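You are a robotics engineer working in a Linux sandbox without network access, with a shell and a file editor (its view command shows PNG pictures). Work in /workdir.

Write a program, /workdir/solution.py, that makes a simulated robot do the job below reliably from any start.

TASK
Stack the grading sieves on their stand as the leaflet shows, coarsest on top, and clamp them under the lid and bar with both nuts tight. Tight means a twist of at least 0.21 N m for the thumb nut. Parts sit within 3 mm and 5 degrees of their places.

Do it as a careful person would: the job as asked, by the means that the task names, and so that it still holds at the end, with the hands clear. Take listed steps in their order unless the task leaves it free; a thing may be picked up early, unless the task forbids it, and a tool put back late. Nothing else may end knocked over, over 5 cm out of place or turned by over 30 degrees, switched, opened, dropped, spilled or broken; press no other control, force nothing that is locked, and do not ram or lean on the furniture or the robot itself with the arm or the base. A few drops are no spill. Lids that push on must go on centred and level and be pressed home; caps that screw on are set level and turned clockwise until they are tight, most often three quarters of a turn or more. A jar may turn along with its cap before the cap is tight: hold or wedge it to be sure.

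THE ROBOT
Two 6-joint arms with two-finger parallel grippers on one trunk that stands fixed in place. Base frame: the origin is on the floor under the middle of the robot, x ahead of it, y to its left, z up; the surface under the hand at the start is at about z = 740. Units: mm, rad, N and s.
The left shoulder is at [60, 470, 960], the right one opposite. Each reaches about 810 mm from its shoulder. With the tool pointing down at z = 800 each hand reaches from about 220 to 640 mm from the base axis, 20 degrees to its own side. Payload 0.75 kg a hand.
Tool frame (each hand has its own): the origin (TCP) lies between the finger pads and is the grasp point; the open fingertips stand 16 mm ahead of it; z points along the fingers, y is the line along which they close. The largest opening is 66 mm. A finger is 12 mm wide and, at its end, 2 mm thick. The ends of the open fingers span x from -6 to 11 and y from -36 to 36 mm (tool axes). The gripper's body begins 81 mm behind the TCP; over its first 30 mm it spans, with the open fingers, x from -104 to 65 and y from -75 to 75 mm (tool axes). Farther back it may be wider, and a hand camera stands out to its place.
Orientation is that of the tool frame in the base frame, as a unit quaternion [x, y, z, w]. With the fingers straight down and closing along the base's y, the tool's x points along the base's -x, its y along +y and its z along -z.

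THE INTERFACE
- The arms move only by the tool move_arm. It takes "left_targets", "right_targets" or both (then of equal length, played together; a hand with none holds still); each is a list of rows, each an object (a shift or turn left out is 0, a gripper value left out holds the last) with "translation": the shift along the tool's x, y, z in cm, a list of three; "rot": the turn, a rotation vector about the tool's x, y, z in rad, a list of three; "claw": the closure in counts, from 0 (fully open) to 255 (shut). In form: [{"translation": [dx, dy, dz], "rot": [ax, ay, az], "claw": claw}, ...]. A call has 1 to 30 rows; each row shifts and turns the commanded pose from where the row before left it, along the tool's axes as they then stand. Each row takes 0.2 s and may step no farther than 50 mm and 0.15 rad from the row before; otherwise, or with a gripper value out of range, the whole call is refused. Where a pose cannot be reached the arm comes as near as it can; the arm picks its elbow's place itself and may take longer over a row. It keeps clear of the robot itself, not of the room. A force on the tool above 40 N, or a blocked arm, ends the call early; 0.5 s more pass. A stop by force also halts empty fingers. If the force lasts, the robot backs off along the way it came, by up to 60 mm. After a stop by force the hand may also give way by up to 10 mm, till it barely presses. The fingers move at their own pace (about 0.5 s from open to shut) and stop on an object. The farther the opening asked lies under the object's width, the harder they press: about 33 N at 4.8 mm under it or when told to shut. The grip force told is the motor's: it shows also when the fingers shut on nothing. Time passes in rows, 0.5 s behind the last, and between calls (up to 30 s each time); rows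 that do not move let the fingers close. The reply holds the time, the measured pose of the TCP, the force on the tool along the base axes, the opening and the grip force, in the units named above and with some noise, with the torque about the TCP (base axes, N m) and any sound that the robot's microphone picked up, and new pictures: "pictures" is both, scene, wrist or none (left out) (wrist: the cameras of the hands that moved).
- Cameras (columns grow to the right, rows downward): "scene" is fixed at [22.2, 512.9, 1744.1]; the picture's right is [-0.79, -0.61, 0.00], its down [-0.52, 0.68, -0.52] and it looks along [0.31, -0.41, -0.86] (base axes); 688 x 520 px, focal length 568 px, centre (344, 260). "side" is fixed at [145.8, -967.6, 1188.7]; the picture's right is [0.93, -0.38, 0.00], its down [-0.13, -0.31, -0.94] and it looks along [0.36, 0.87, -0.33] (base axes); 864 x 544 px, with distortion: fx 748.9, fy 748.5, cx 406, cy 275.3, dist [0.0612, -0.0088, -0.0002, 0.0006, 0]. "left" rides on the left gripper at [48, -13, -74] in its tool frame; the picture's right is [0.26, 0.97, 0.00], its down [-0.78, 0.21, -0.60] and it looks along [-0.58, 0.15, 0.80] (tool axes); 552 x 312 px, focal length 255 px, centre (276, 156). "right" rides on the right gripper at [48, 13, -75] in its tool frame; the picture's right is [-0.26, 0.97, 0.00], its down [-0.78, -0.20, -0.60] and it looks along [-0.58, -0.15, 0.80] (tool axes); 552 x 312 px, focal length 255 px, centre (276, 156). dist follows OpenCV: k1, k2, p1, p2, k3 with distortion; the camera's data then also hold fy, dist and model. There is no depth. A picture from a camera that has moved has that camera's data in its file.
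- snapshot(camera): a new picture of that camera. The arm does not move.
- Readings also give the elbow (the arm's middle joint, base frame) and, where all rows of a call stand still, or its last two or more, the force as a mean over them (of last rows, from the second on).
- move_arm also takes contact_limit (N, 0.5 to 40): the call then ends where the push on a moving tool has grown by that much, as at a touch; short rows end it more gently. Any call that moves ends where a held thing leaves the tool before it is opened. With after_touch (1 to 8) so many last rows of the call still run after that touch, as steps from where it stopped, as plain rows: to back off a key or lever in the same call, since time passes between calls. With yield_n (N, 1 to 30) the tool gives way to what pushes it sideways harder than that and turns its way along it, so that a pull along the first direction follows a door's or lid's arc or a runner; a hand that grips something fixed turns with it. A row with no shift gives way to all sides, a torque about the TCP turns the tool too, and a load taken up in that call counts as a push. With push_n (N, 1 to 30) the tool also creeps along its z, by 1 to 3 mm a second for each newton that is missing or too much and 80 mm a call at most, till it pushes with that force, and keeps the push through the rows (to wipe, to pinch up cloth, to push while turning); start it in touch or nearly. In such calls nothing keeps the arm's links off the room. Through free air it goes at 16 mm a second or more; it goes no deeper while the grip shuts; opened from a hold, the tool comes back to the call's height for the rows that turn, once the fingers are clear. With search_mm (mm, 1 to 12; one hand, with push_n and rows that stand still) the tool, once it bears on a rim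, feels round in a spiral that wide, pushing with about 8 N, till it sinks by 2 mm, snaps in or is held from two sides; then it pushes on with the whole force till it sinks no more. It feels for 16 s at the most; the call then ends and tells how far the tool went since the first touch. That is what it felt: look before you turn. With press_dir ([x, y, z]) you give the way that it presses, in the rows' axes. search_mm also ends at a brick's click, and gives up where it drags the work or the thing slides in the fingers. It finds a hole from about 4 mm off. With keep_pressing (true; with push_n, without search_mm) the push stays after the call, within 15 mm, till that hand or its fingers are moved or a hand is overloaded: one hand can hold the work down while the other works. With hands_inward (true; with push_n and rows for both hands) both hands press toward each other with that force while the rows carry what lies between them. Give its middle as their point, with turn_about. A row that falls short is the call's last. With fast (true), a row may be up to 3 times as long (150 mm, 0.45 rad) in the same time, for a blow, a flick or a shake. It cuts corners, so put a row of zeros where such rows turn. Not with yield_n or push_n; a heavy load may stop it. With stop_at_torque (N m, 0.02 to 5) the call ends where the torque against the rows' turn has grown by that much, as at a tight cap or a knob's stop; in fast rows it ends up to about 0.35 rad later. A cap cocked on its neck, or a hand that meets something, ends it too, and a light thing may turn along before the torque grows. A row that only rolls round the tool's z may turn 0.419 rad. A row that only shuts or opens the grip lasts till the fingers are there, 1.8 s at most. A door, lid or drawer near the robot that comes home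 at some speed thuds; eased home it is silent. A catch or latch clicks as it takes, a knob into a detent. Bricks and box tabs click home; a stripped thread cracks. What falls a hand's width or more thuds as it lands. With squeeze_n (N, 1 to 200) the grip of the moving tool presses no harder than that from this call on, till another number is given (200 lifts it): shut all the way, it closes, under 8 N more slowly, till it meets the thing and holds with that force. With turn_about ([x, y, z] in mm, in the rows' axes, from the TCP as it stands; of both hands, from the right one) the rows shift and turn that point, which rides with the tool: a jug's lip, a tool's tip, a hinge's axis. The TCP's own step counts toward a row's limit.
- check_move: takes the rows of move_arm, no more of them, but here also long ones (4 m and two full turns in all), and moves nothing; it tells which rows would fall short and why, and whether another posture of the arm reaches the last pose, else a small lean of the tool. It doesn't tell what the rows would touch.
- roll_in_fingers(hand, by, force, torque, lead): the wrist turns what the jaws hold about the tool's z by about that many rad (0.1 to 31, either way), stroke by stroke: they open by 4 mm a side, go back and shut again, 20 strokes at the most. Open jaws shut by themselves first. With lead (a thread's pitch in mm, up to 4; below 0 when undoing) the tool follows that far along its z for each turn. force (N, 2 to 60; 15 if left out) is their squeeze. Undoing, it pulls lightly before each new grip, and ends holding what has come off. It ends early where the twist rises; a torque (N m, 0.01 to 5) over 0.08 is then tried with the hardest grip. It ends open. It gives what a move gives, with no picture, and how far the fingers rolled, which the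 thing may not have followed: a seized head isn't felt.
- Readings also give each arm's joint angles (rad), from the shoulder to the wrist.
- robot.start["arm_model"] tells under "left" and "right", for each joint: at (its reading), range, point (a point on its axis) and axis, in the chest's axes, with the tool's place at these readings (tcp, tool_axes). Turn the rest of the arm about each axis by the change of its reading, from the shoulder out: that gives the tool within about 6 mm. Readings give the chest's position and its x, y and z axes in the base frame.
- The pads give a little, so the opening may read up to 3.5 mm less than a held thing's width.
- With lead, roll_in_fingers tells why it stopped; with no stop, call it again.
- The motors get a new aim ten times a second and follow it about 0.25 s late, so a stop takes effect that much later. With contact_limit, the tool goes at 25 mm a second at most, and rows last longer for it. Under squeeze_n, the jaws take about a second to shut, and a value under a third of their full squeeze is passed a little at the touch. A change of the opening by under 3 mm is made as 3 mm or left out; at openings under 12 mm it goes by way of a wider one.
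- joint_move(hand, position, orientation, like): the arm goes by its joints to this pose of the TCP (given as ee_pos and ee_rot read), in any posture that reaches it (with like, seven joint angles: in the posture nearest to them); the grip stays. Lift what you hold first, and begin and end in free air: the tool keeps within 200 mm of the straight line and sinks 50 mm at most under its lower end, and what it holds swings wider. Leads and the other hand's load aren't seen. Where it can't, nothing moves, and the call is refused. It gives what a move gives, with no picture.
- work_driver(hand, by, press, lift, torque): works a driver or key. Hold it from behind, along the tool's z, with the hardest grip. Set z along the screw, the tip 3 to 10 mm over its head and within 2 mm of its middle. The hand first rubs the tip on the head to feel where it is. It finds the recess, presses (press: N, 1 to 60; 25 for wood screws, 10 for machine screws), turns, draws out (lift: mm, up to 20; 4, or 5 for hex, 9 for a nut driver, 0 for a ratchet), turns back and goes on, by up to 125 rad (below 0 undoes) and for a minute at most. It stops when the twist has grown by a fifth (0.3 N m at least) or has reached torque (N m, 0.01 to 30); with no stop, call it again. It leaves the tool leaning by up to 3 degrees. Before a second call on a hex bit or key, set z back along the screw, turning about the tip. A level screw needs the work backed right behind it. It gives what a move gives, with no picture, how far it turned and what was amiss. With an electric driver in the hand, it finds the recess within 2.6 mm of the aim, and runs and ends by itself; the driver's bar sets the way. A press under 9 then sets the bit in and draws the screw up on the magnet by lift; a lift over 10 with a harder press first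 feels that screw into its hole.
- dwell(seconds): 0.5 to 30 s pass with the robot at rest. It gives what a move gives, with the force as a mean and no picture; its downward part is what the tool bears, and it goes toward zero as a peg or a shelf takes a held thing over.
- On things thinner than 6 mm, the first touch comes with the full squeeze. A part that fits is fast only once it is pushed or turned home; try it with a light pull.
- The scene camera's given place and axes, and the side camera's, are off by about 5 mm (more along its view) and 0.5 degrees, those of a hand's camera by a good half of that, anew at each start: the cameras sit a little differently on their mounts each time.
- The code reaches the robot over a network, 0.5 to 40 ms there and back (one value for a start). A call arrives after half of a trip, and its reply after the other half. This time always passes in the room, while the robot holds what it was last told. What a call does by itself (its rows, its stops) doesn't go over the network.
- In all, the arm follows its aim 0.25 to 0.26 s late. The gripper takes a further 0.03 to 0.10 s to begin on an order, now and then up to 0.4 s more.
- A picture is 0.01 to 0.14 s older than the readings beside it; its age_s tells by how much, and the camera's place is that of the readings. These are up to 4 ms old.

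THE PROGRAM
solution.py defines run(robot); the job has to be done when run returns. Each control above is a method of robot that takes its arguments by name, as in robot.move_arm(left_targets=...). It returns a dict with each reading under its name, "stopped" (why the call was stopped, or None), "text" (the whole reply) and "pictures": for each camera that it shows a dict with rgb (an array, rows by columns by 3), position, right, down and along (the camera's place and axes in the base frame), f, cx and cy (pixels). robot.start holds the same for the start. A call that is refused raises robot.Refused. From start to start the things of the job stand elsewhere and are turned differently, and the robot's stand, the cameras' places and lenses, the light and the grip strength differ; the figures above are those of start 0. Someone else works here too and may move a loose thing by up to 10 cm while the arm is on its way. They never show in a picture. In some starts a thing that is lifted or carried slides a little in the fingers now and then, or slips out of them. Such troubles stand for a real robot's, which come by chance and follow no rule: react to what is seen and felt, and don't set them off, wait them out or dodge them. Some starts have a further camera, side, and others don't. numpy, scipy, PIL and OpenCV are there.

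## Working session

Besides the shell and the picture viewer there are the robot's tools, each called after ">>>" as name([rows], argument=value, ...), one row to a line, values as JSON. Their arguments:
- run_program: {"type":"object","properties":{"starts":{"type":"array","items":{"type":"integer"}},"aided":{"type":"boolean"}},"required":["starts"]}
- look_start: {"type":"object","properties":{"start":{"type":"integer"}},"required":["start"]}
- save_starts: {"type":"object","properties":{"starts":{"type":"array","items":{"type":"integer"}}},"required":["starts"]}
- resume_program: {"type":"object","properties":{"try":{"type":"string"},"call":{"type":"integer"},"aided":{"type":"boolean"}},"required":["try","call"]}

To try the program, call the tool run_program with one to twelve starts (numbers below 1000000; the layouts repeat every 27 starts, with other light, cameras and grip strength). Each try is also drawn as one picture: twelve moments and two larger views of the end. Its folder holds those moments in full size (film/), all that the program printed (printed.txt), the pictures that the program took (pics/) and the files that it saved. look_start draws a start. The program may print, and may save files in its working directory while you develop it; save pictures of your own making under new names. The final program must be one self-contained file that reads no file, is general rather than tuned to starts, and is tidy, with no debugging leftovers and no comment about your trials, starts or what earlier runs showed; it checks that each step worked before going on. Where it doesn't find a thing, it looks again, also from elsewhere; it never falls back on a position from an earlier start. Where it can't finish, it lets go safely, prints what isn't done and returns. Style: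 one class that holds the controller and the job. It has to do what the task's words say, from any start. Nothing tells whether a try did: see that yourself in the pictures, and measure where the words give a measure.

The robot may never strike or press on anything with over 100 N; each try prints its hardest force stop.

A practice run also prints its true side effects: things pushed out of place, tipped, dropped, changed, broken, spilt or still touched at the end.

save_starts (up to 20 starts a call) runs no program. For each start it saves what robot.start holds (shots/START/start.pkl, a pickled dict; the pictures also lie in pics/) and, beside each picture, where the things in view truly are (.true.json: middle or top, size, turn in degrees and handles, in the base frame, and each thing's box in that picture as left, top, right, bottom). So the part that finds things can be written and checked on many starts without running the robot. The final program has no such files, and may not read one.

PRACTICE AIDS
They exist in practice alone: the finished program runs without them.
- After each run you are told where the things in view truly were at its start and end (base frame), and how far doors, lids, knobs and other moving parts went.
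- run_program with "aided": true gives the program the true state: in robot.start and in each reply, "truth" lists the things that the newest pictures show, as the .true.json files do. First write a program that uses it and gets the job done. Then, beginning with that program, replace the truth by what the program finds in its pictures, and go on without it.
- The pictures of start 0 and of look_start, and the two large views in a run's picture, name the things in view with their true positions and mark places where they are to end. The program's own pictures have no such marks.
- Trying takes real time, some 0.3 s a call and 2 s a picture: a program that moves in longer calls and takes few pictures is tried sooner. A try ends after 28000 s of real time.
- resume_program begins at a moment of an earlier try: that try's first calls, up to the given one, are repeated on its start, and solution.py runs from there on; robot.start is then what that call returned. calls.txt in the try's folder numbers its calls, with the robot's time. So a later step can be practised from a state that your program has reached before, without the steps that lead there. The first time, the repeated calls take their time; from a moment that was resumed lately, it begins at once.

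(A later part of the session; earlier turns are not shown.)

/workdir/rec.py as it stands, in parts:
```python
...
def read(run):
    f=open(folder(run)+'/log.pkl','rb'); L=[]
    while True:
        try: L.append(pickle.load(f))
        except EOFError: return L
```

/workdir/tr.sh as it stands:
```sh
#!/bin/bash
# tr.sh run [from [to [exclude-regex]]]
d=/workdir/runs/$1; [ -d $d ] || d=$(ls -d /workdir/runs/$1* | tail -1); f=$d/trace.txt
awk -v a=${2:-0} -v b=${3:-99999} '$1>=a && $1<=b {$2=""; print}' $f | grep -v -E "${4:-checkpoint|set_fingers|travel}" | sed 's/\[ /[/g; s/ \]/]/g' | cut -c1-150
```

```bash
cd /workdir; export OMP_NUM_THREADS=1; python sv.py 026_start34 2 0 240 253 268 283 608 687; ./tr.sh 026_start34 1020 2000 'settle|travel|set_fingers|checkpoint|held' | head -120; cat runs/026_start34/printed.txt | tail -30
```

```text
1020  sight lid [474. 155. 912.5] d[-0. 0.3 -0.8] t0.2 y38.0 m1.00 s0.68 err[-6. -3. -2.] T0/47.0
1020  sight lid [474. 155.1 912.4] d[0. 0.3 -0.8] t0.6 y38.0 m1.00 s0.67 err[-6.1 -3. -2.1] T0/47.0
1020  misfit lid -0.2 [-0.1 -0.1 0.] [-0.4 0.8 -0.4]
1021  mount bar
1021  see_support bar plan(left lean 0 strain 0.1)
1024  sight lid [473.7 154.6 913.] d[-0.3 -0.4 0.1] t0.3 y38.0 m0.98 s0.96 err[-6.3 -3.5 -1.5] T0/47.0
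1024  sight studs [473.5 153.9 738.1] d[0.7 0.8 -0.9] t0.0 y37.9 m0.74 s0.74 err[-7.6 -3.2 -1.4] T0/-142.0
1024  sight studs [473.6 154. 737.9] d[0.8 1. -1.] t0.0 y37.9 m0.77 s0.77 err[-7.4 -3. -1.6] T0/-142.0
1024  sight studs [473.4 153.8 738.2] d[0.6 0.8 -0.8] t0.0 y37.9 m0.74 s0.74 err[-7.6 -3.2 -1.3] T0/-142.0
1024  sight studs [473.6 154. 738.] d[-2.3 -1.5 -0.9] t0.0 y37.9 m0.75 s0.75 err[-7.4 -3. -1.5] T0/-142.0
1024  sight studs [473.7 154.1 737.9] d[-2.2 -1.3 -1.1] t0.0 y37.9 m0.79 s0.79 err[-7.3 -2.9 -1.6] T0/-142.0
1024  sight studs [473.6 154.1 738.] d[-2.3 -1.4 -1.] t0.0 y37.9 m0.76 s0.76 err[-7.4 -3. -1.5] T0/-142.0
1026  sight lid [474.5 154.8 913.4] d[0.8 0.2 0.5] t0.3 y38.0 m0.99 s0.86 err[-5.6 -3.3 -1.1] T0/47.0
1026  take bar plan(left lean 0 strain 0.1)
1029  sight bar [445.6 458.4 749.6] d[0.2 -0.8 -5.4] t0.0 y30.3 m1.00 s0.67 err[-7.4 -2.6 1.6] T0/-150.0
1029  sight bar [446.4 458.9 748.5] d[1. -0.2 1.2] t0.1 y30.3 m1.00 s0.67 err[-6.6 -2.1 0.5] T0/-150.0
1031  sight bar [445.8 458.7 748.1] d[0.2 0.3 -6.9] t0.0 y30.3 m1.00 s0.70 err[-7.2 -2.3 0.1] T0/-150.0
1031  sight bar [446.2 459. 747.7] d[0.7 0.6 -1.9] t0.1 y30.4 m1.00 s0.71 err[-6.7 -2. -0.3] T0/-150.0
1031  grasp bar plan(left lean 0 strain 0.1) 45
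1038  sight bar [445.1 459.6 791.4] d[-0.1 -0.5 -1.2] t0.2 y30.2 m0.93 s0.39 err[-5.9 -2.4 -0.6] T0/-150.0
1038  bring bar
1040  sight bar [410.3 205.5 991.4] d[0.1 -0.2 -0.1] t0.1 y37.5 m0.44 s0.20 err[-5.7 -3.5 -0.6] T3/-142.0
1040  sight bar [409. 204.8 990.7] d[-1.2 -0.9 -0.9] t2.1 y37.9 m0.91 s0.37 err[-6.8 -4.1 -1.3] T3/-142.0
1042  slip_on bar
1043  sight bar [475.7 153.2 972.6] d[0. -0. -0.] t0.5 y38.0 m0.77 s0.31 err[-7.3 -3.9 -1.4] T0/-142.0
1043  sight bar [475.7 153. 972.8] d[0. -0.2 0.1] t0.4 y38.1 m0.81 s0.33 err[-7.3 -4.1 -1.2] T0/-142.0
1046  sight bar [474.5 153. 955.5] d[0.1 0.1 0.2] t0.3 y37.7 m0.65 s0.26 err[-7.5 -4. -0.5] T0/-142.0
1046  sight bar [474. 152.6 955.6] d[-0.4 -0.4 0.3] t0.6 y37.7 m0.60 s0.25 err[-8. -4.4 -0.4] T0/-142.0
1046  misfit bar -12.6 [-0.1 -0.3 0.] [-0. -1.3 -13.]
1048  sight bar [474.5 153.2 941.6] d[-0. -0. 0.] t0.1 y37.7 m0.60 s0.25 err[-7.5 -3.8 -1.4] T0/-142.0
1048  sight bar [474.2 153.1 941.4] d[-0.3 -0.1 -0.2] t0.4 y37.7 m0.67 s0.27 err[-7.8 -3.9 -1.6] T0/-142.0
1048  misfit bar 1.3 [-0.1 -0. 0.] [-0. -1.1 1.2]
1048  let_go
1051  sight bar [475. 153.5 940.] d[0.5 0.3 -1.6] t0.0 y37.8 m0.62 s0.42 err[-7. -3.5 -1.] T0/-142.0
1051  sight bar [475.3 153.9 939.7] d[0.9 0.7 -2.] t0.5 y37.8 m0.64 s0.44 err[-6.6 -3.1 -1.3] T0/-142.0
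1051  misfit bar -0.4 [0. 0. 0.] [0.5 -0.8 -0.4]
1051  mount first nut
1051  see_support first nut plan(left lean 10 strain 0.6)
1054  sight lid [474.3 155.2 913.3] d[-0.2 0.4 -0.2] t0.1 y38.0 m0.41 s0.29 err[-5.7 -2.8 -1.2] T0/47.0
1054  hunt bar [474.8 154.8 940.2] d[-0. 0.9 -0.] t0.1 y37.8 m0.69 s0.52 err[-7.3 -2.2 -0.8] T0/-142.0
1056  sight bar [475. 154.6 940.2] d[0.3 -0.1 -0.] t0.0 y37.6 m0.70 s0.40 err[-7. -2.4 -0.8] T0/-142.0
1056  take first nut plan(left lean 10 strain 0.6)
1059  sight first nut [638.8 451.5 750.5] d[-1.4 1.5 2.5] t0.0 y-59.8 m0.95 s0.95 err[-7.2 -0.5 2.5] T0/-11.0
1059  sight first nut [638.6 452.2 751.1] d[-1.6 2.1 2.5] t2.4 y-59.8 m0.91 s0.91 err[-7.4 -0.2 3.1] T0/-11.0
1061  sight first nut [638.6 451.9 749.4] d[-0.2 0.5 1.4] t0.1 y-59.8 m0.86 s0.86 err[-7.4 -0.1 1.4] T0/-11.0
1061  sight first nut [638.3 452.5 749.9] d[-0.5 1. -0.7] t2.0 y-59.8 m0.88 s0.88 err[-7.6 0.2 1.8] T0/-11.0
1061  grasp first nut plan(left lean 10 strain 0.6) 45
1069  sight first nut [638.2 453.8 793.] d[-0.7 0.1 -0.7] t2.3 y-59.6 m0.83 s0.57 err[-7.9 0.5 -0.] T0/-10.0
1069  bring first nut
1071  sight first nut [459.2 240.6 991.8] d[0. -0. 0.] t0.4 y-52.2 m0.80 s0.53 err[-7.8 -1.4 0.8] T2/-3.0
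1071  sight first nut [458.9 240.9 992.2] d[-0.3 0.3 0.4] t1.0 y-52.2 m0.86 s0.58 err[-8. -1.2 1.2] T2/-3.0
1073  slip_on first nut
1074  sight first nut [531. 197.3 971.3] d[0. 0.2 0.1] t0.4 y-52.4 m0.80 s0.53 err[-8. -0.7 -0.7] T2/-3.0
1074  sight first nut [530.7 197.5 971.5] d[-0.2 0.3 0.3] t0.8 y-52.4 m0.79 s0.52 err[-8.1 -0.6 -0.5] T2/-3.0
1079  sight first nut [533.6 198. 969.2] d[-0.1 -0. 0.] t1.0 y-52.1 m0.80 s0.53 err[-7.5 -0.9 0.2] T3/-2.0
1079  sight first nut [533.7 198.1 969.1] d[0. 0.1 -0.1] t1.3 y-52.1 m0.83 s0.56 err[-7.5 -0.9 0.1] T3/-2.0
1079  misfit first nut 1.3 [-0.2 0.1 0.] [1.5 -0.5 1.]
1081  feel 2.5 [-2. 1.9 1.1] F [6.4 -3.7 2.1]
1082  sight first nut [530.3 199.7 958.2] d[0.2 -0.7 -0.1] t2.2 y-52.0 m0.68 s0.44 err[-7.9 -1.2 0.2] T0/2.0
1082  sight first nut [529.8 200.2 958.6] d[-0.3 -0.2 0.4] t0.9 y-52.0 m0.84 s0.56 err[-8.1 -0.9 0.6] T0/2.0
1082  misfit first nut 1.7 [0.1 -0.2 0.] [-2.3 1.7 1.5]
1082  let_go
1085  sight first nut [530.2 200. 958.3] d[0.4 -0.2 -0.3] t0.1 y-52.0 m0.88 s0.88 err[-7.8 -1. 0.3] T0/2.0
1085  sight first nut [530.1 200.4 958.5] d[0.3 0.1 -0.1] t1.6 y-52.0 m0.91 s0.91 err[-7.9 -0.9 0.5] T0/2.0
1085  misfit first nut 1.2 [0. -0. 0.] [-1.9 1.4 1.2]
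1085  tighten first nut
1088  sight first nut [533.6 197.8 958.5] d[3.4 -2.2 1.3] t0.1 y-52.0 m0.89 s0.89 err[-4.4 -3.1 0.5] T0/2.0
1089  centre_camera left first nut
1090  roll True q-0.32 M [-0.1, -0.14, -0.04] w 54.9
1091  sight first nut [530.6 199.8 958.2] d[-2.9 1.9 -0.3] t0.2 y-52.0 m0.70 s0.70 err[-7.4 -1.2 0.2] T0/2.0
1093  sight first nut [533.3 198.2 957.9] d[2.7 -1.6 -0.3] t0.2 y-52.0 m0.86 s0.86 err[-4.7 -2.8 -0.1] T0/2.0
1093  camera [-3.5 0.5 0.9]
1099  roll True q-2.78 M [0.06, 0.24, 0.04] w 30.2
1101  sight first nut [531.4 198.7 957.3] d[-0.6 -0.2 -0.6] t0.1 y-52.0 m0.73 s0.73 err[-6.7 -2.3 -0.7] T0/44.0
1102  stroke left first nut 5.60 0.20 -> False
1105  roll True q-2.79 M [0.14, 0.16, -0.01] w 30.0
1107  sight first nut [531.8 199. 957.8] d[0.4 0.3 0.6] t0.1 y-52.0 m0.82 s0.82 err[-6.2 -2. -0.2] T0/83.0
1108  stroke left first nut 5.60 0.20 -> False
1111  roll True q-2.79 M [0.32, 0.12, 0.05] w 30.8
1113  sight first nut [531.9 199.3 956.] d[0.2 0.3 -1.8] t0.4 y-52.0 m0.80 s0.80 err[-6.1 -1.7 -1.] T0/122.0
1114  stroke left first nut 5.60 0.20 -> False
1117  roll True q-2.80 M [0.01, -0.28, 0.02] w 30.4
1119  sight first nut [532. 199.5 955.4] d[0.1 0.2 -0.7] t0.1 y-52.0 m0.74 s0.74 err[-6. -2.5 -0.6] T0/163.0
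1120  stroke left first nut 5.60 0.20 -> False
1123  roll True q-2.80 M [0.15, 0.23, 0.07] w 30.0
1125  sight first nut [531.7 199.5 954.2] d[-0.4 -0. -1.2] t0.3 y-52.0 m0.75 s0.75 err[-6.4 -2.6 -0.8] T0/-158.0
1126  stroke left first nut 5.60 0.20 -> False
1130  roll True q-2.77 M [-0.12, -0.29, 0.03] w 30.8
1132  sight first nut [532. 199.9 954.] d[0.3 0.4 -0.2] t0.3 y-52.0 m0.74 s0.74 err[-6. -2.1 -0.] T0/-118.0
1133  stroke left first nut 5.60 0.20 -> False
1136  roll True q-2.79 M [-0.31, -0.29, 0.0] w 30.2
1138  sight first nut [531.7 199.2 952.9] d[-0.3 -0.7 -1.1] t0.1 y-52.0 m0.62 s0.62 err[-6.3 -2.8 -0.1] T0/-76.0
1139  stroke left first nut 5.60 0.20 -> False
1142  roll True q-2.79 M [0.16, 0.04, 0.03] w 30.0
1144  sight first nut [531.4 199.6 951.1] d[-0.3 0.5 -1.8] t0.2 y-52.0 m0.74 s0.74 err[-6.6 -2.4 0.1] T0/-38.0
1145  stroke left first nut 5.60 0.20 -> False
1149  STOPPED stopped in row 24 (left hand): the torque grew by the amount asked; the commanded pose is now the measured one
1150  roll False q-1.71 M [-0.08, -0.11, -0.18] w 30.8
1152  sight first nut [531.9 200.3 951.2] d[0.5 0.6 0.1] t0.2 y-52.0 m0.83 s0.83 err[-5.1 -1.8 0.2] T0/62.0
1153  stroke left first nut 5.60 0.20 -> True
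1157  STOPPED stopped in row 5 (left hand): the torque grew by the amount asked; the commanded pose is now the measured one
1158  roll False q2.66 M [0.05, 0.42, -0.03] w 29.8
1160  sight first nut [531.2 199.6 950.5] d[-0.7 -0.7 -0.7] t0.3 y-52.0 m0.89 s0.89 err[-5.8 -2.4 -0.5] T0/62.0
1161  stroke left first nut 0.80 0.05 -> True
1162  mount second nut
1162  see_support second nut plan(left lean 0 strain 0.1)
1166  sight lid [476. 155.6 913.2] d[0.4 0.1 0.] t0.1 y38.0 m0.56 s0.49 err[-5. -3.4 -1.3] T0/47.0
1166  hunt bar NONE
1166  !! see_support RuntimeError('the bar is not at its place')
1166  recover
1167  find_stack
1172  hunt bar NONE
1172  hunt bar [469.7 226.5 940.2] d[-6.8 72.2 0.] t0.0 y4.1 m0.44 s0.26 err[-12.3 68.5 -0.8] T0/-142.0
1172  mount second nut
1172  shift second nut left
1172  !! shift RuntimeError('there is no way to move the second nut')
1172  recover
1173  mount second nut
1173  shift second nut left
1173  !! shift RuntimeError('there is no way to move the second nut')
Setback: the lid slipped out of the fingers
Setback: the stand does not come within reach
Setback: the stand does not come within reach
Setback: the stand does not come within reach
Setback: the bar is not at its place
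Setback: there is no way to move the second nut
Setback: there is no way to move the second nut
Setback: there is no way to move the second nut
Setback: there is no way to move the second nut
Setback: there is no way to move the second nut
Not done: the second nut is not in place; the second nut is not tight
real 2123 s cpu 176 s
```

View /workdir/v/a.png

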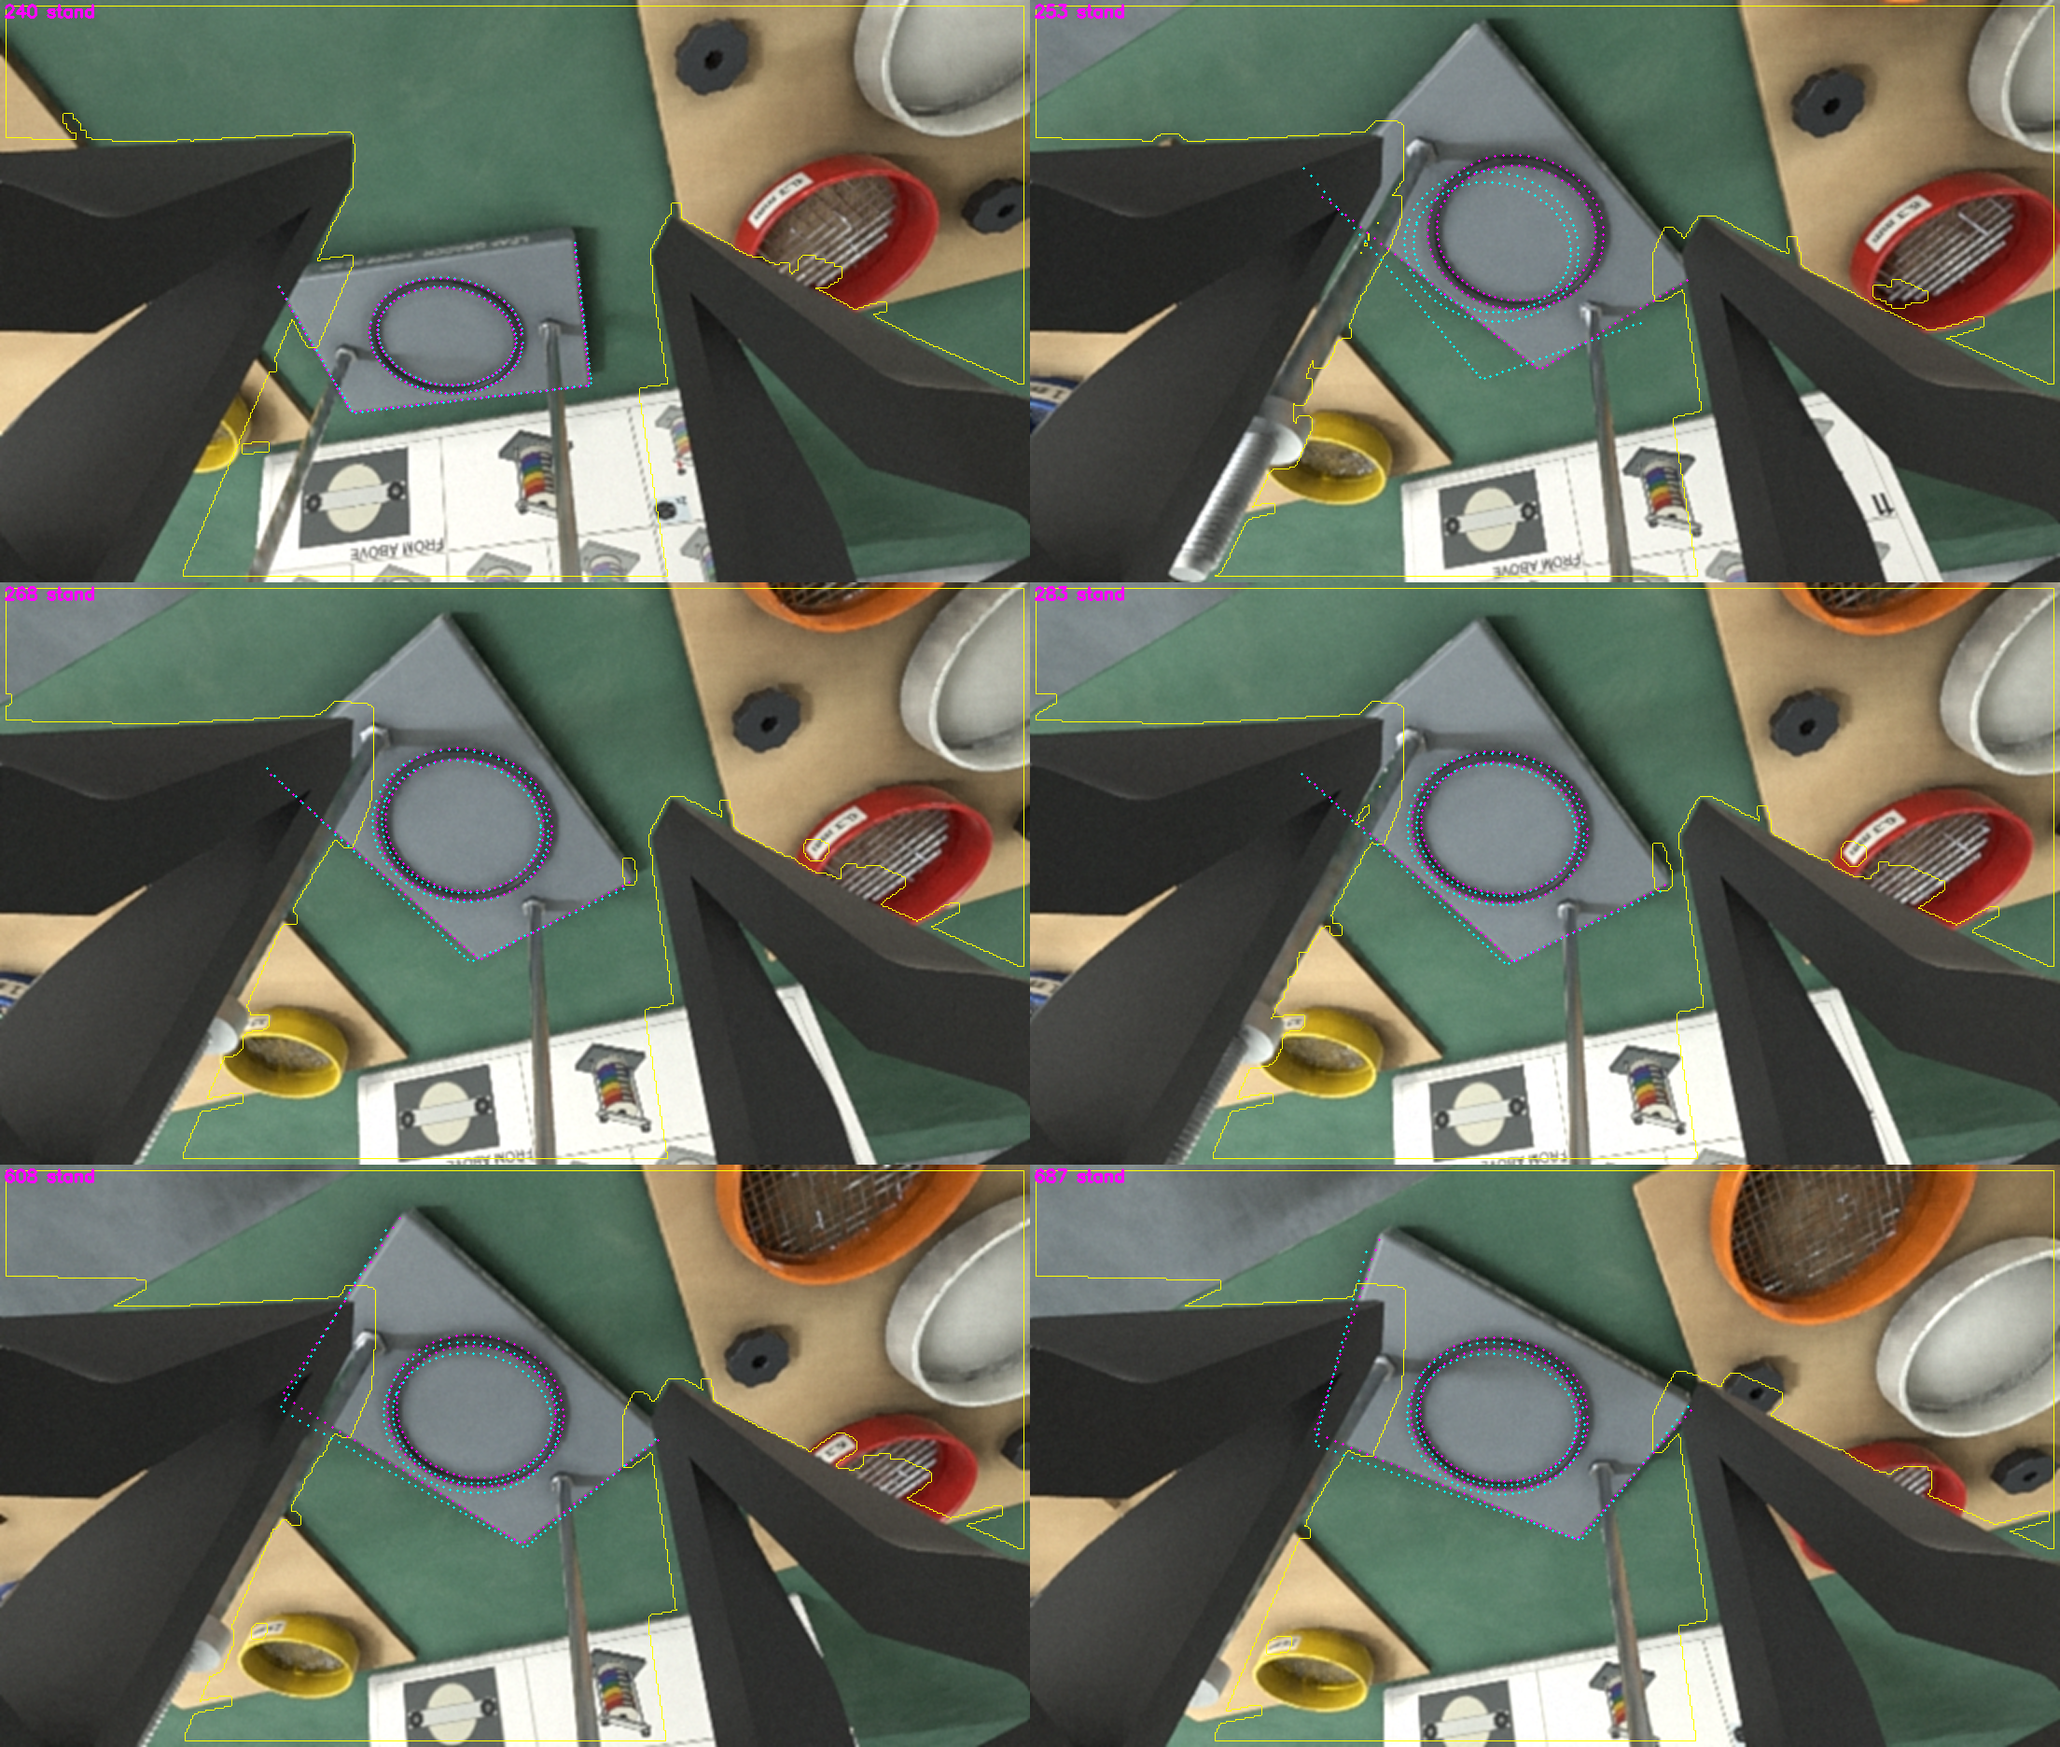

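```bash
cd /workdir; export OMP_NUM_THREADS=1; cat > t49.py <<'E'
import rec,numpy as np,sys
L=rec.read(sys.argv[1])
for n in list(range(int(sys.argv[2]),int(sys.argv[3]))):
    name,kw,r=L[n]
    if isinstance(r,str): print(n,name,r); continue
    arm='left' if 'left_targets' in kw or kw.get('hand')=='left' else 'right'
    rows=kw.get(arm+'_targets',[])
    print(n,name,len(rows),np.sum([x.get('translation',[0,0,0]) for x in rows],0)*10,np.array(r[arm+'_ee_pos']),np.array(r[arm+'_ft_force']),r[arm+'_width'],r['stopped'])
E
python t49.py 026_start34 243 251;python t49.py 026_start34 259 266; python t49.py 026_start34 274 281; python t49.py 026_start34 489 498;python t49.py 026_start34 597 606; python t49.py 026_start34 676 685
```

```text
243 move_arm 2 [-12.3   1.2   9.2] [594.3  59.6 820.5] [-9.5  6.9  3.9] 52.1 None
244 move_arm 5 [-17.9   0.5  41.4] [629.9  33.  819.1] [-11.8   9.4   3.8] 52.1 None
245 move_arm 2 [0 0 0] [630.9  33.7 819.1] [-7.3  6.8  3.4] 6.7 None
246 move_arm 30 [  52.5 -101.1 -135.3] [486.1  82.  819.9] [ 18.9  -6.7 -10.1] 6.5 None
247 move_arm 7 [ 14.9 -28.2 -28.8] [451.4  90.7 820.5] [18.5 -0.7 -9. ] 6.5 None
248 move_arm 2 [ 4.6 49.6  3. ] [451.5  91.6 820.5] [-9.4  8.8  5.2] 6.3 None
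249 move_arm 2 [0 0 0] [451.4  90.5 820.6] [-2.9  5.1  2.9] 52.1 None
250 move_arm 5 [ 19.3  -2.4 -49. ] [411.8 124.4 817.7] [ 4.3 -5.7 -7.3] 52.1 None
259 move_arm 1 [-5.4  2.5  8. ] [418.4 120.3 821.1] [-5.2  3.2  4.3] 52.1 None
260 move_arm 4 [-16.9   0.2  41.5] [450.7  90.  821.3] [-5.9  4.2  5.1] 52.1 None
261 move_arm 2 [0 0 0] [451.8  90.9 821.1] [-5.1  5.6  4.3] 6.1 None
262 move_arm 6 [  1.8 -33.7 -19.3] [441.1  98.4 821.2] [ 19.3  -7.7 -10. ] 6.3 None
263 move_arm 1 [ 4.2 31.8  3.9] [440.8  99.  821.3] [ 2.5 -1.5  0.1] 6.3 None
264 move_arm 2 [0 0 0] [440.8  99.  821.1] [-1.8  1.4  1.2] 52.1 None
265 move_arm 6 [ 19.3  -1.3 -49.6] [402.6 134.3 819.9] [ 4.6 -5.1 -8.1] 52.1 None
274 move_arm 1 [-4.2 -1.2  9.1] [408.2 128.8 822. ] [-4.1  4.5  3.1] 52.1 None
275 move_arm 5 [-18.1   2.8  40.4] [441.2  99.1 821.4] [-5.7  6.   4.3] 52.1 None
276 move_arm 2 [0 0 0] [441.   98.9 820.4] [-5.7  5.7  4.5] 6.3 None
277 move_arm 6 [-11.1 -38.3  -1.8] [441.2  98.1 820.3] [ 2.9  8.6 -5.2] 6.1 None
278 move_arm 1 [10.7 37.2 -1.2] [441.4  98.6 820.3] [-5.   4.4  1.8] 6.1 None
279 move_arm 2 [0 0 0] [441.5  98.5 820.2] [-2.3  3.2 -0.1] 52.2 None
280 move_arm 5 [ 20.2  -0.6 -49.4] [404.3 132.7 818.6] [ 5.  -5.3 -7.7] 52.2 None
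489 move_arm 17 [104.7 -50.3 139.1] [386.8 138.6 820.1] [-3.1  4.   4. ] 51.7 None
490 move_arm 1 [-5.3  6.1  6.2] [396.5 137.2 822.1] [-5.4  4.   3. ] 51.7 None
491 move_arm 5 [-17.2  -1.5  43.3] [430.4 105.9 820.4] [-5.5  5.8  3.7] 51.7 None
492 move_arm 1 [-1.6 -3.5 -0. ] [429.1 102.6 820.8] [-4.7  4.5  5.2] 51.7 None
493 move_arm 2 [0 0 0] [430.  102.8 821. ] [-5.7  5.6  3.9] 5.3 None
494 move_arm 6 [ -5.2 -31.1  14.2] [439.1  93.1 818. ] [-2.6 15.7  7.9] 3.0 None
495 move_arm 1 [ 1.8 33.3 -1.7] [439.4  93.3 818.1] [-5.5  6.7  6.3] 2.7 None
496 move_arm 2 [0 0 0] [439.5  93.  818.1] [-4.8  2.8  3.8] 51.7 None
497 move_arm 6 [ 17.2  -0.5 -49.5] [402.5 127.  817.1] [ 4.4 -5.7 -7.3] 51.7 None
597 move_arm 17 [ -5.   35.3 209.9] [524.5 160.  819.5] [-6.4  5.3  4.5] 52.1 None
598 move_arm 1 [-7.2  0.3  6.9] [532.2 154.6 823. ] [-6.9  4.8  4. ] 52.1 None
599 move_arm 5 [-16.3   2.2  42.5] [569.8 132.4 818.7] [-8.9  5.1  4.1] 52.1 None
600 move_arm 1 [-3.4 -2.2 -0. ] [571.  129.9 821. ] [-5.   3.2  5.5] 52.1 None
601 move_arm 2 [0 0 0] [570.5 129.3 820.7] [-7.2  4.6  3.9] 5.3 None
602 move_arm 6 [  9.6  18.9 -33.8] [555.3 161.  821. ] [ 17.2 -10.7  -9.3] 5.5 None
603 move_arm 1 [ 4.9 -1.1  5.4] [555.2 161.1 820.9] [-0.1 -0.5 -0.3] 5.5 None
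604 move_arm 2 [0 0 0] [555.7 161.8 820.4] [-2.4  2.6  3.5] 51.7 None
605 move_arm 5 [ 17.8   0.3 -49.5] [510.3 188.2 814.9] [ 7.1 -4.1 -8.2] 51.7 None
676 move_arm 17 [-18.   47.2 105.1] [505.6 191.2 823.5] [-2.8  1.4  4.5] 52.1 None
677 move_arm 1 [-2.5  0.4 10.5] [512.3 186.1 819. ] [-6.6  3.4  4.3] 52.1 None
678 move_arm 5 [-20.    2.2  39. ] [552.1 164.6 818.6] [-6.6  5.   4.7] 52.1 None
679 move_arm 1 [-4.2 -1.4  1.4] [554.3 161.  821.4] [-7.5  4.4  3.7] 52.1 None
680 move_arm 2 [0 0 0] [554.4 161.1 821.1] [-7.2  4.6  4.3] 5.9 None
681 move_arm 6 [ 13.4  12.1 -37.9] [534.7 190.4 821.3] [13.2 -8.5 -7. ] 5.9 None
682 move_arm 1 [1.8 1.8 6.1] [534.6 190.8 821.2] [-3.2  3.1  2.1] 5.9 None
683 move_arm 2 [0 0 0] [534.7 190.8 820.8] [-4.5  2.8  2.2] 51.7 None
684 move_arm 5 [ 20.2  -0.9 -48.9] [489.3 215.4 815.2] [ 6.2 -4.1 -7.4] 51.7 None
```

```bash
cd /workdir; export OMP_NUM_THREADS=1; python sv.py 026_start34 2 0 1054:bar 1056:bar 1166:bar 1172:bar; ./tr.sh 026_start39 0 2000 'settle|travel|set_fingers|checkpoint|held' | grep -n -i 'bar\|nut\|!!\|STOP' | cut -d: -f2- | tail -100
```

```text
758  sight first nut [335.7 243.1 750.1] d[-1.1 -0.5 1.] t2.1 y30.0 m0.90 s0.90 err[-4.1 0.3 2.1] T0/53.0
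760  sight first nut [336.8 243.3 748.9] d[0.7 -0.2 0.9] t0.1 y30.0 m0.88 s0.88 err[-3.2 0.3 0.9] T0/53.0
760  sight first nut [336.5 242.8 749.4] d[0.3 -0.7 -0.3] t2.2 y30.0 m0.88 s0.88 err[-3.4 0.1 1.4] T0/53.0
760  grasp first nut plan(left lean 10 strain 0.7) 45
768  sight first nut [336.9 241.7 791.2] d[-0.1 -0.5 -1.] t1.8 y30.3 m0.82 s0.58 err[-3.9 0.8 0.2] T0/54.0
768  bring first nut
770  sight first nut [374.5 157.5 991.9] d[0. -0.2 -0.] t0.2 y19.2 m0.80 s0.53 err[-2.5 1.5 -0.1] T1/43.0
770  sight first nut [374.3 157.4 992.] d[-0.1 -0.2 0.1] t0.6 y19.2 m0.83 s0.56 err[-2.6 1.4 0.] T1/43.0
772  slip_on first nut
773  sight first nut [436.9 98.6 969.7] d[-0. -0. -0.] t0.5 y19.2 m0.84 s0.55 err[-3.1 0.5 -0.3] T2/43.0
773  sight first nut [436.7 98.6 969.8] d[-0.2 -0. 0.1] t0.6 y19.2 m0.84 s0.56 err[-3.2 0.6 -0.2] T2/43.0
781  sight first nut [435.8 97.3 961.4] d[0.1 -0.1 -0.] t0.1 y19.1 m0.84 s0.55 err[-2.2 1.3 0.4] T2/43.0
781  sight first nut [435.4 97.3 961.6] d[-0.3 -0. 0.2] t0.8 y19.1 m0.84 s0.56 err[-2.5 1.3 0.6] T2/43.0
781  misfit first nut -7.2 [-0. 0. 0.] [1. -0. -7.2]
783  sight first nut [435.7 97.4 957.] d[0. 0.2 -0.3] t0.3 y19.0 m0.80 s0.50 err[-2.3 1.5 -1.] T0/44.0
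783  sight first nut [435.3 97.3 957.2] d[-0.4 0.1 -0.] t1.6 y19.0 m0.80 s0.50 err[-2.5 1.4 -0.8] T0/44.0
783  misfit first nut -0.6 [0. 0. 0.] [0.9 0.1 -0.7]
786  sight first nut [435.6 97.1 958.2] d[-0.1 -0.4 1.2] t0.0 y19.0 m0.90 s0.90 err[-2.4 2.1 0.2] T0/44.0
786  sight first nut [435.5 96.9 958.3] d[-0.2 -0.5 1.3] t0.6 y19.0 m0.90 s0.90 err[-2.5 2. 0.3] T0/44.0
786  misfit first nut 0.6 [-0. 0. 0.] [0.8 -0.2 0.6]
786  tighten first nut
789  sight first nut [437.3 96.7 958.1] d[1.7 -0.3 0.4] t0.1 y19.0 m0.85 s0.85 err[-0.7 1.7 0.1] T0/44.0
790  centre_camera left first nut
792  sight first nut [435.9 99. 958.1] d[-1.3 2.2 0.] t0.3 y19.0 m0.83 s0.83 err[-2. 4. 0.1] T0/44.0
794  sight first nut [437.6 97.1 957.6] d[1.6 -1.9 -0.5] t0.2 y19.0 m0.89 s0.89 err[-0.5 2.1 -0.4] T0/44.0
799  sight first nut [436.8 97.9 956.7] d[0.1 -0.2 -0.9] t0.2 y19.0 m0.80 s0.80 err[-1.2 2.8 -0.3] T0/84.0
800  stroke left first nut 5.60 0.20 -> False
806  sight first nut [436.8 97.9 955.7] d[0. 0. -1.] t0.2 y19.0 m0.78 s0.78 err[-1.2 2.9 -0.3] T0/124.0
807  stroke left first nut 5.60 0.20 -> False
813  sight first nut [436.7 97.8 953.9] d[-0.1 -0.1 -1.9] t0.3 y19.0 m0.77 s0.77 err[-1.3 2.8 -1.1] T0/163.0
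814  stroke left first nut 5.60 0.20 -> False
820  sight first nut [437. 97.7 953.8] d[0.3 -0.1 -0.1] t0.4 y19.0 m0.76 s0.76 err[-1. 1.6 -0.2] T0/-157.0
821  stroke left first nut 5.60 0.20 -> False
826  sight first nut [437.4 98.1 952.3] d[0.4 0.4 -1.4] t0.2 y19.0 m0.74 s0.74 err[-0.6 2. -0.7] T0/-116.0
827  stroke left first nut 5.60 0.20 -> False
833  sight first nut [436.8 97.5 951.2] d[-0.6 -0.6 -1.2] t0.0 y19.0 m0.82 s0.82 err[-1.2 1.5 0.2] T0/-77.0
834  stroke left first nut 5.60 0.20 -> False
838  STOPPED stopped in row 25 (left hand): the torque grew by the amount asked; the commanded pose is now the measured one
841  sight first nut [437.2 97.7 950.9] d[0.4 0.2 -0.2] t0.2 y19.0 m0.77 s0.77 err[-0.8 1.7 -0.1] T0/25.0
842  stroke left first nut 5.60 0.20 -> True
848  STOPPED stopped in row 3 (left hand): the torque grew by the amount asked; the commanded pose is now the measured one
851  sight first nut [437.2 97.4 951.] d[-0. -0.3 0.] t0.1 y19.0 m0.88 s0.88 err[-0.8 1.4 -0.] T0/24.0
852  stroke left first nut 0.80 0.05 -> True
853  mount second nut
853  see_support second nut plan(left lean -10 strain 1.0)
857  hunt bar NONE
857  !! see_support RuntimeError('the bar is not at its place')
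863  hunt bar [369. 52.9 940.9] d[-6.1 -2.9 -0.] t0.1 y33.8 m0.51 s0.35 err[-9. -4.1 -0.1] T0/33.0
863  mount second nut
863  see_support second nut plan(left lean -10 strain 1.0)
866  hunt bar [377.7 59.8 940.7] d[2.2 3. -0.] t0.0 y34.2 m0.52 s0.29 err[-0.3 2.8 -0.3] T0/33.0
868  sight bar [376.7 59.2 940.7] d[-1. -0.6 -0.] t0.0 y33.9 m0.49 s0.20 err[-1.4 2.2 -0.3] T0/33.0
868  take second nut plan(left lean -10 strain 1.0)
872  sight second nut [287.3 433.9 741.1] d[-0.2 1. 1.1] t0.0 y75.0 m0.49 s0.49 err[-3.7 1.9 -1.9] T35/180.0
872  sight second nut [286.3 433.1 742.3] d[-1.1 0.2 1.] t10.7 y75.2 m0.47 s0.47 err[-4. 2.4 -0.8] T35/180.0
874  sight second nut [287.7 433.6 741.5] d[0.4 -0.3 1.5] t0.0 y75.0 m0.44 s0.44 err[-3.3 1.6 -1.5] T35/180.0
874  sight second nut [288. 433.3 740.2] d[0.8 -0.6 -0.9] t9.0 y74.9 m0.49 s0.49 err[-2.8 2.5 -2.9] T35/180.0
874  grasp second nut plan(left lean -10 strain 1.0) 45
882  STOPPED stopped in row 1 (left hand): the force on the tool passed its limit at 49 N (the readings are from after the stop); the commanded pose i
884  !! grasp RuntimeError('the fingers missed the second nut')
886  mount second nut
886  see_support second nut plan(left lean -10 strain 0.9)
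889  hunt bar NONE
889  !! see_support RuntimeError('the bar is not at its place')
895  hunt bar [369.3 52.6 940.2] d[-6.7 -4.3 -0.] t0.0 y33.8 m0.53 s0.36 err[-8.7 -4.4 -0.8] T0/33.0
895  mount second nut
895  see_support second nut plan(left lean -10 strain 0.9)
898  hunt bar NONE
898  !! see_support RuntimeError('the bar is not at its place')
904  hunt bar [366.4 52. 941.1] d[-9.7 -4.3 -0.1] t0.1 y34.0 m0.52 s0.34 err[-11.6 -5. 0.1] T0/33.0
904  mount second nut
904  see_support second nut plan(left lean -10 strain 0.9)
907  hunt bar [377.8 59.6 941.7] d[2.1 3.1 -0.] t0.0 y34.3 m0.58 s0.36 err[-0.2 2.6 0.7] T0/33.0
909  sight bar [376.7 59. 941.6] d[-1. -0.7 -0.1] t0.0 y33.7 m0.47 s0.19 err[-1.3 2. 0.6] T0/33.0
909  take second nut plan(left lean -10 strain 0.9)
912  sight second nut NONE
912  sight second nut NONE
912  find second nut
915  locate second nut [287.7 433.6 741.5] -> False
917  locate second nut [287.7 433.6 741.5] -> False
919  locate second nut [287.7 433.6 741.5] -> False
939  locate second nut -> True
939  !! take RuntimeError('the second nut was not at its place')
940  mount second nut
940  see_support second nut plan(left lean -10 strain 0.7)
943  hunt bar [381.7 61.8 940.3] d[5.9 5.1 -0.] t0.0 y33.9 m0.53 s0.25 err[3.7 4.8 -0.7] T0/33.0
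945  sight bar NONE
945  take second nut plan(left lean -10 strain 0.7)
949  sight second nut NONE
949  sight second nut NONE
949  find second nut
952  locate second nut [284.1 416.5 743.2] -> False
954  locate second nut [284.1 416.5 743.2] -> False
956  locate second nut [284.1 416.5 743.2] -> False
976  locate second nut -> True
976  !! take RuntimeError('the second nut was not at its place')
977  mount second nut
977  see_support second nut plan(left lean 0 strain 1.0)
980  hunt bar NONE
980  !! see_support RuntimeError('the bar is not at its place')
```

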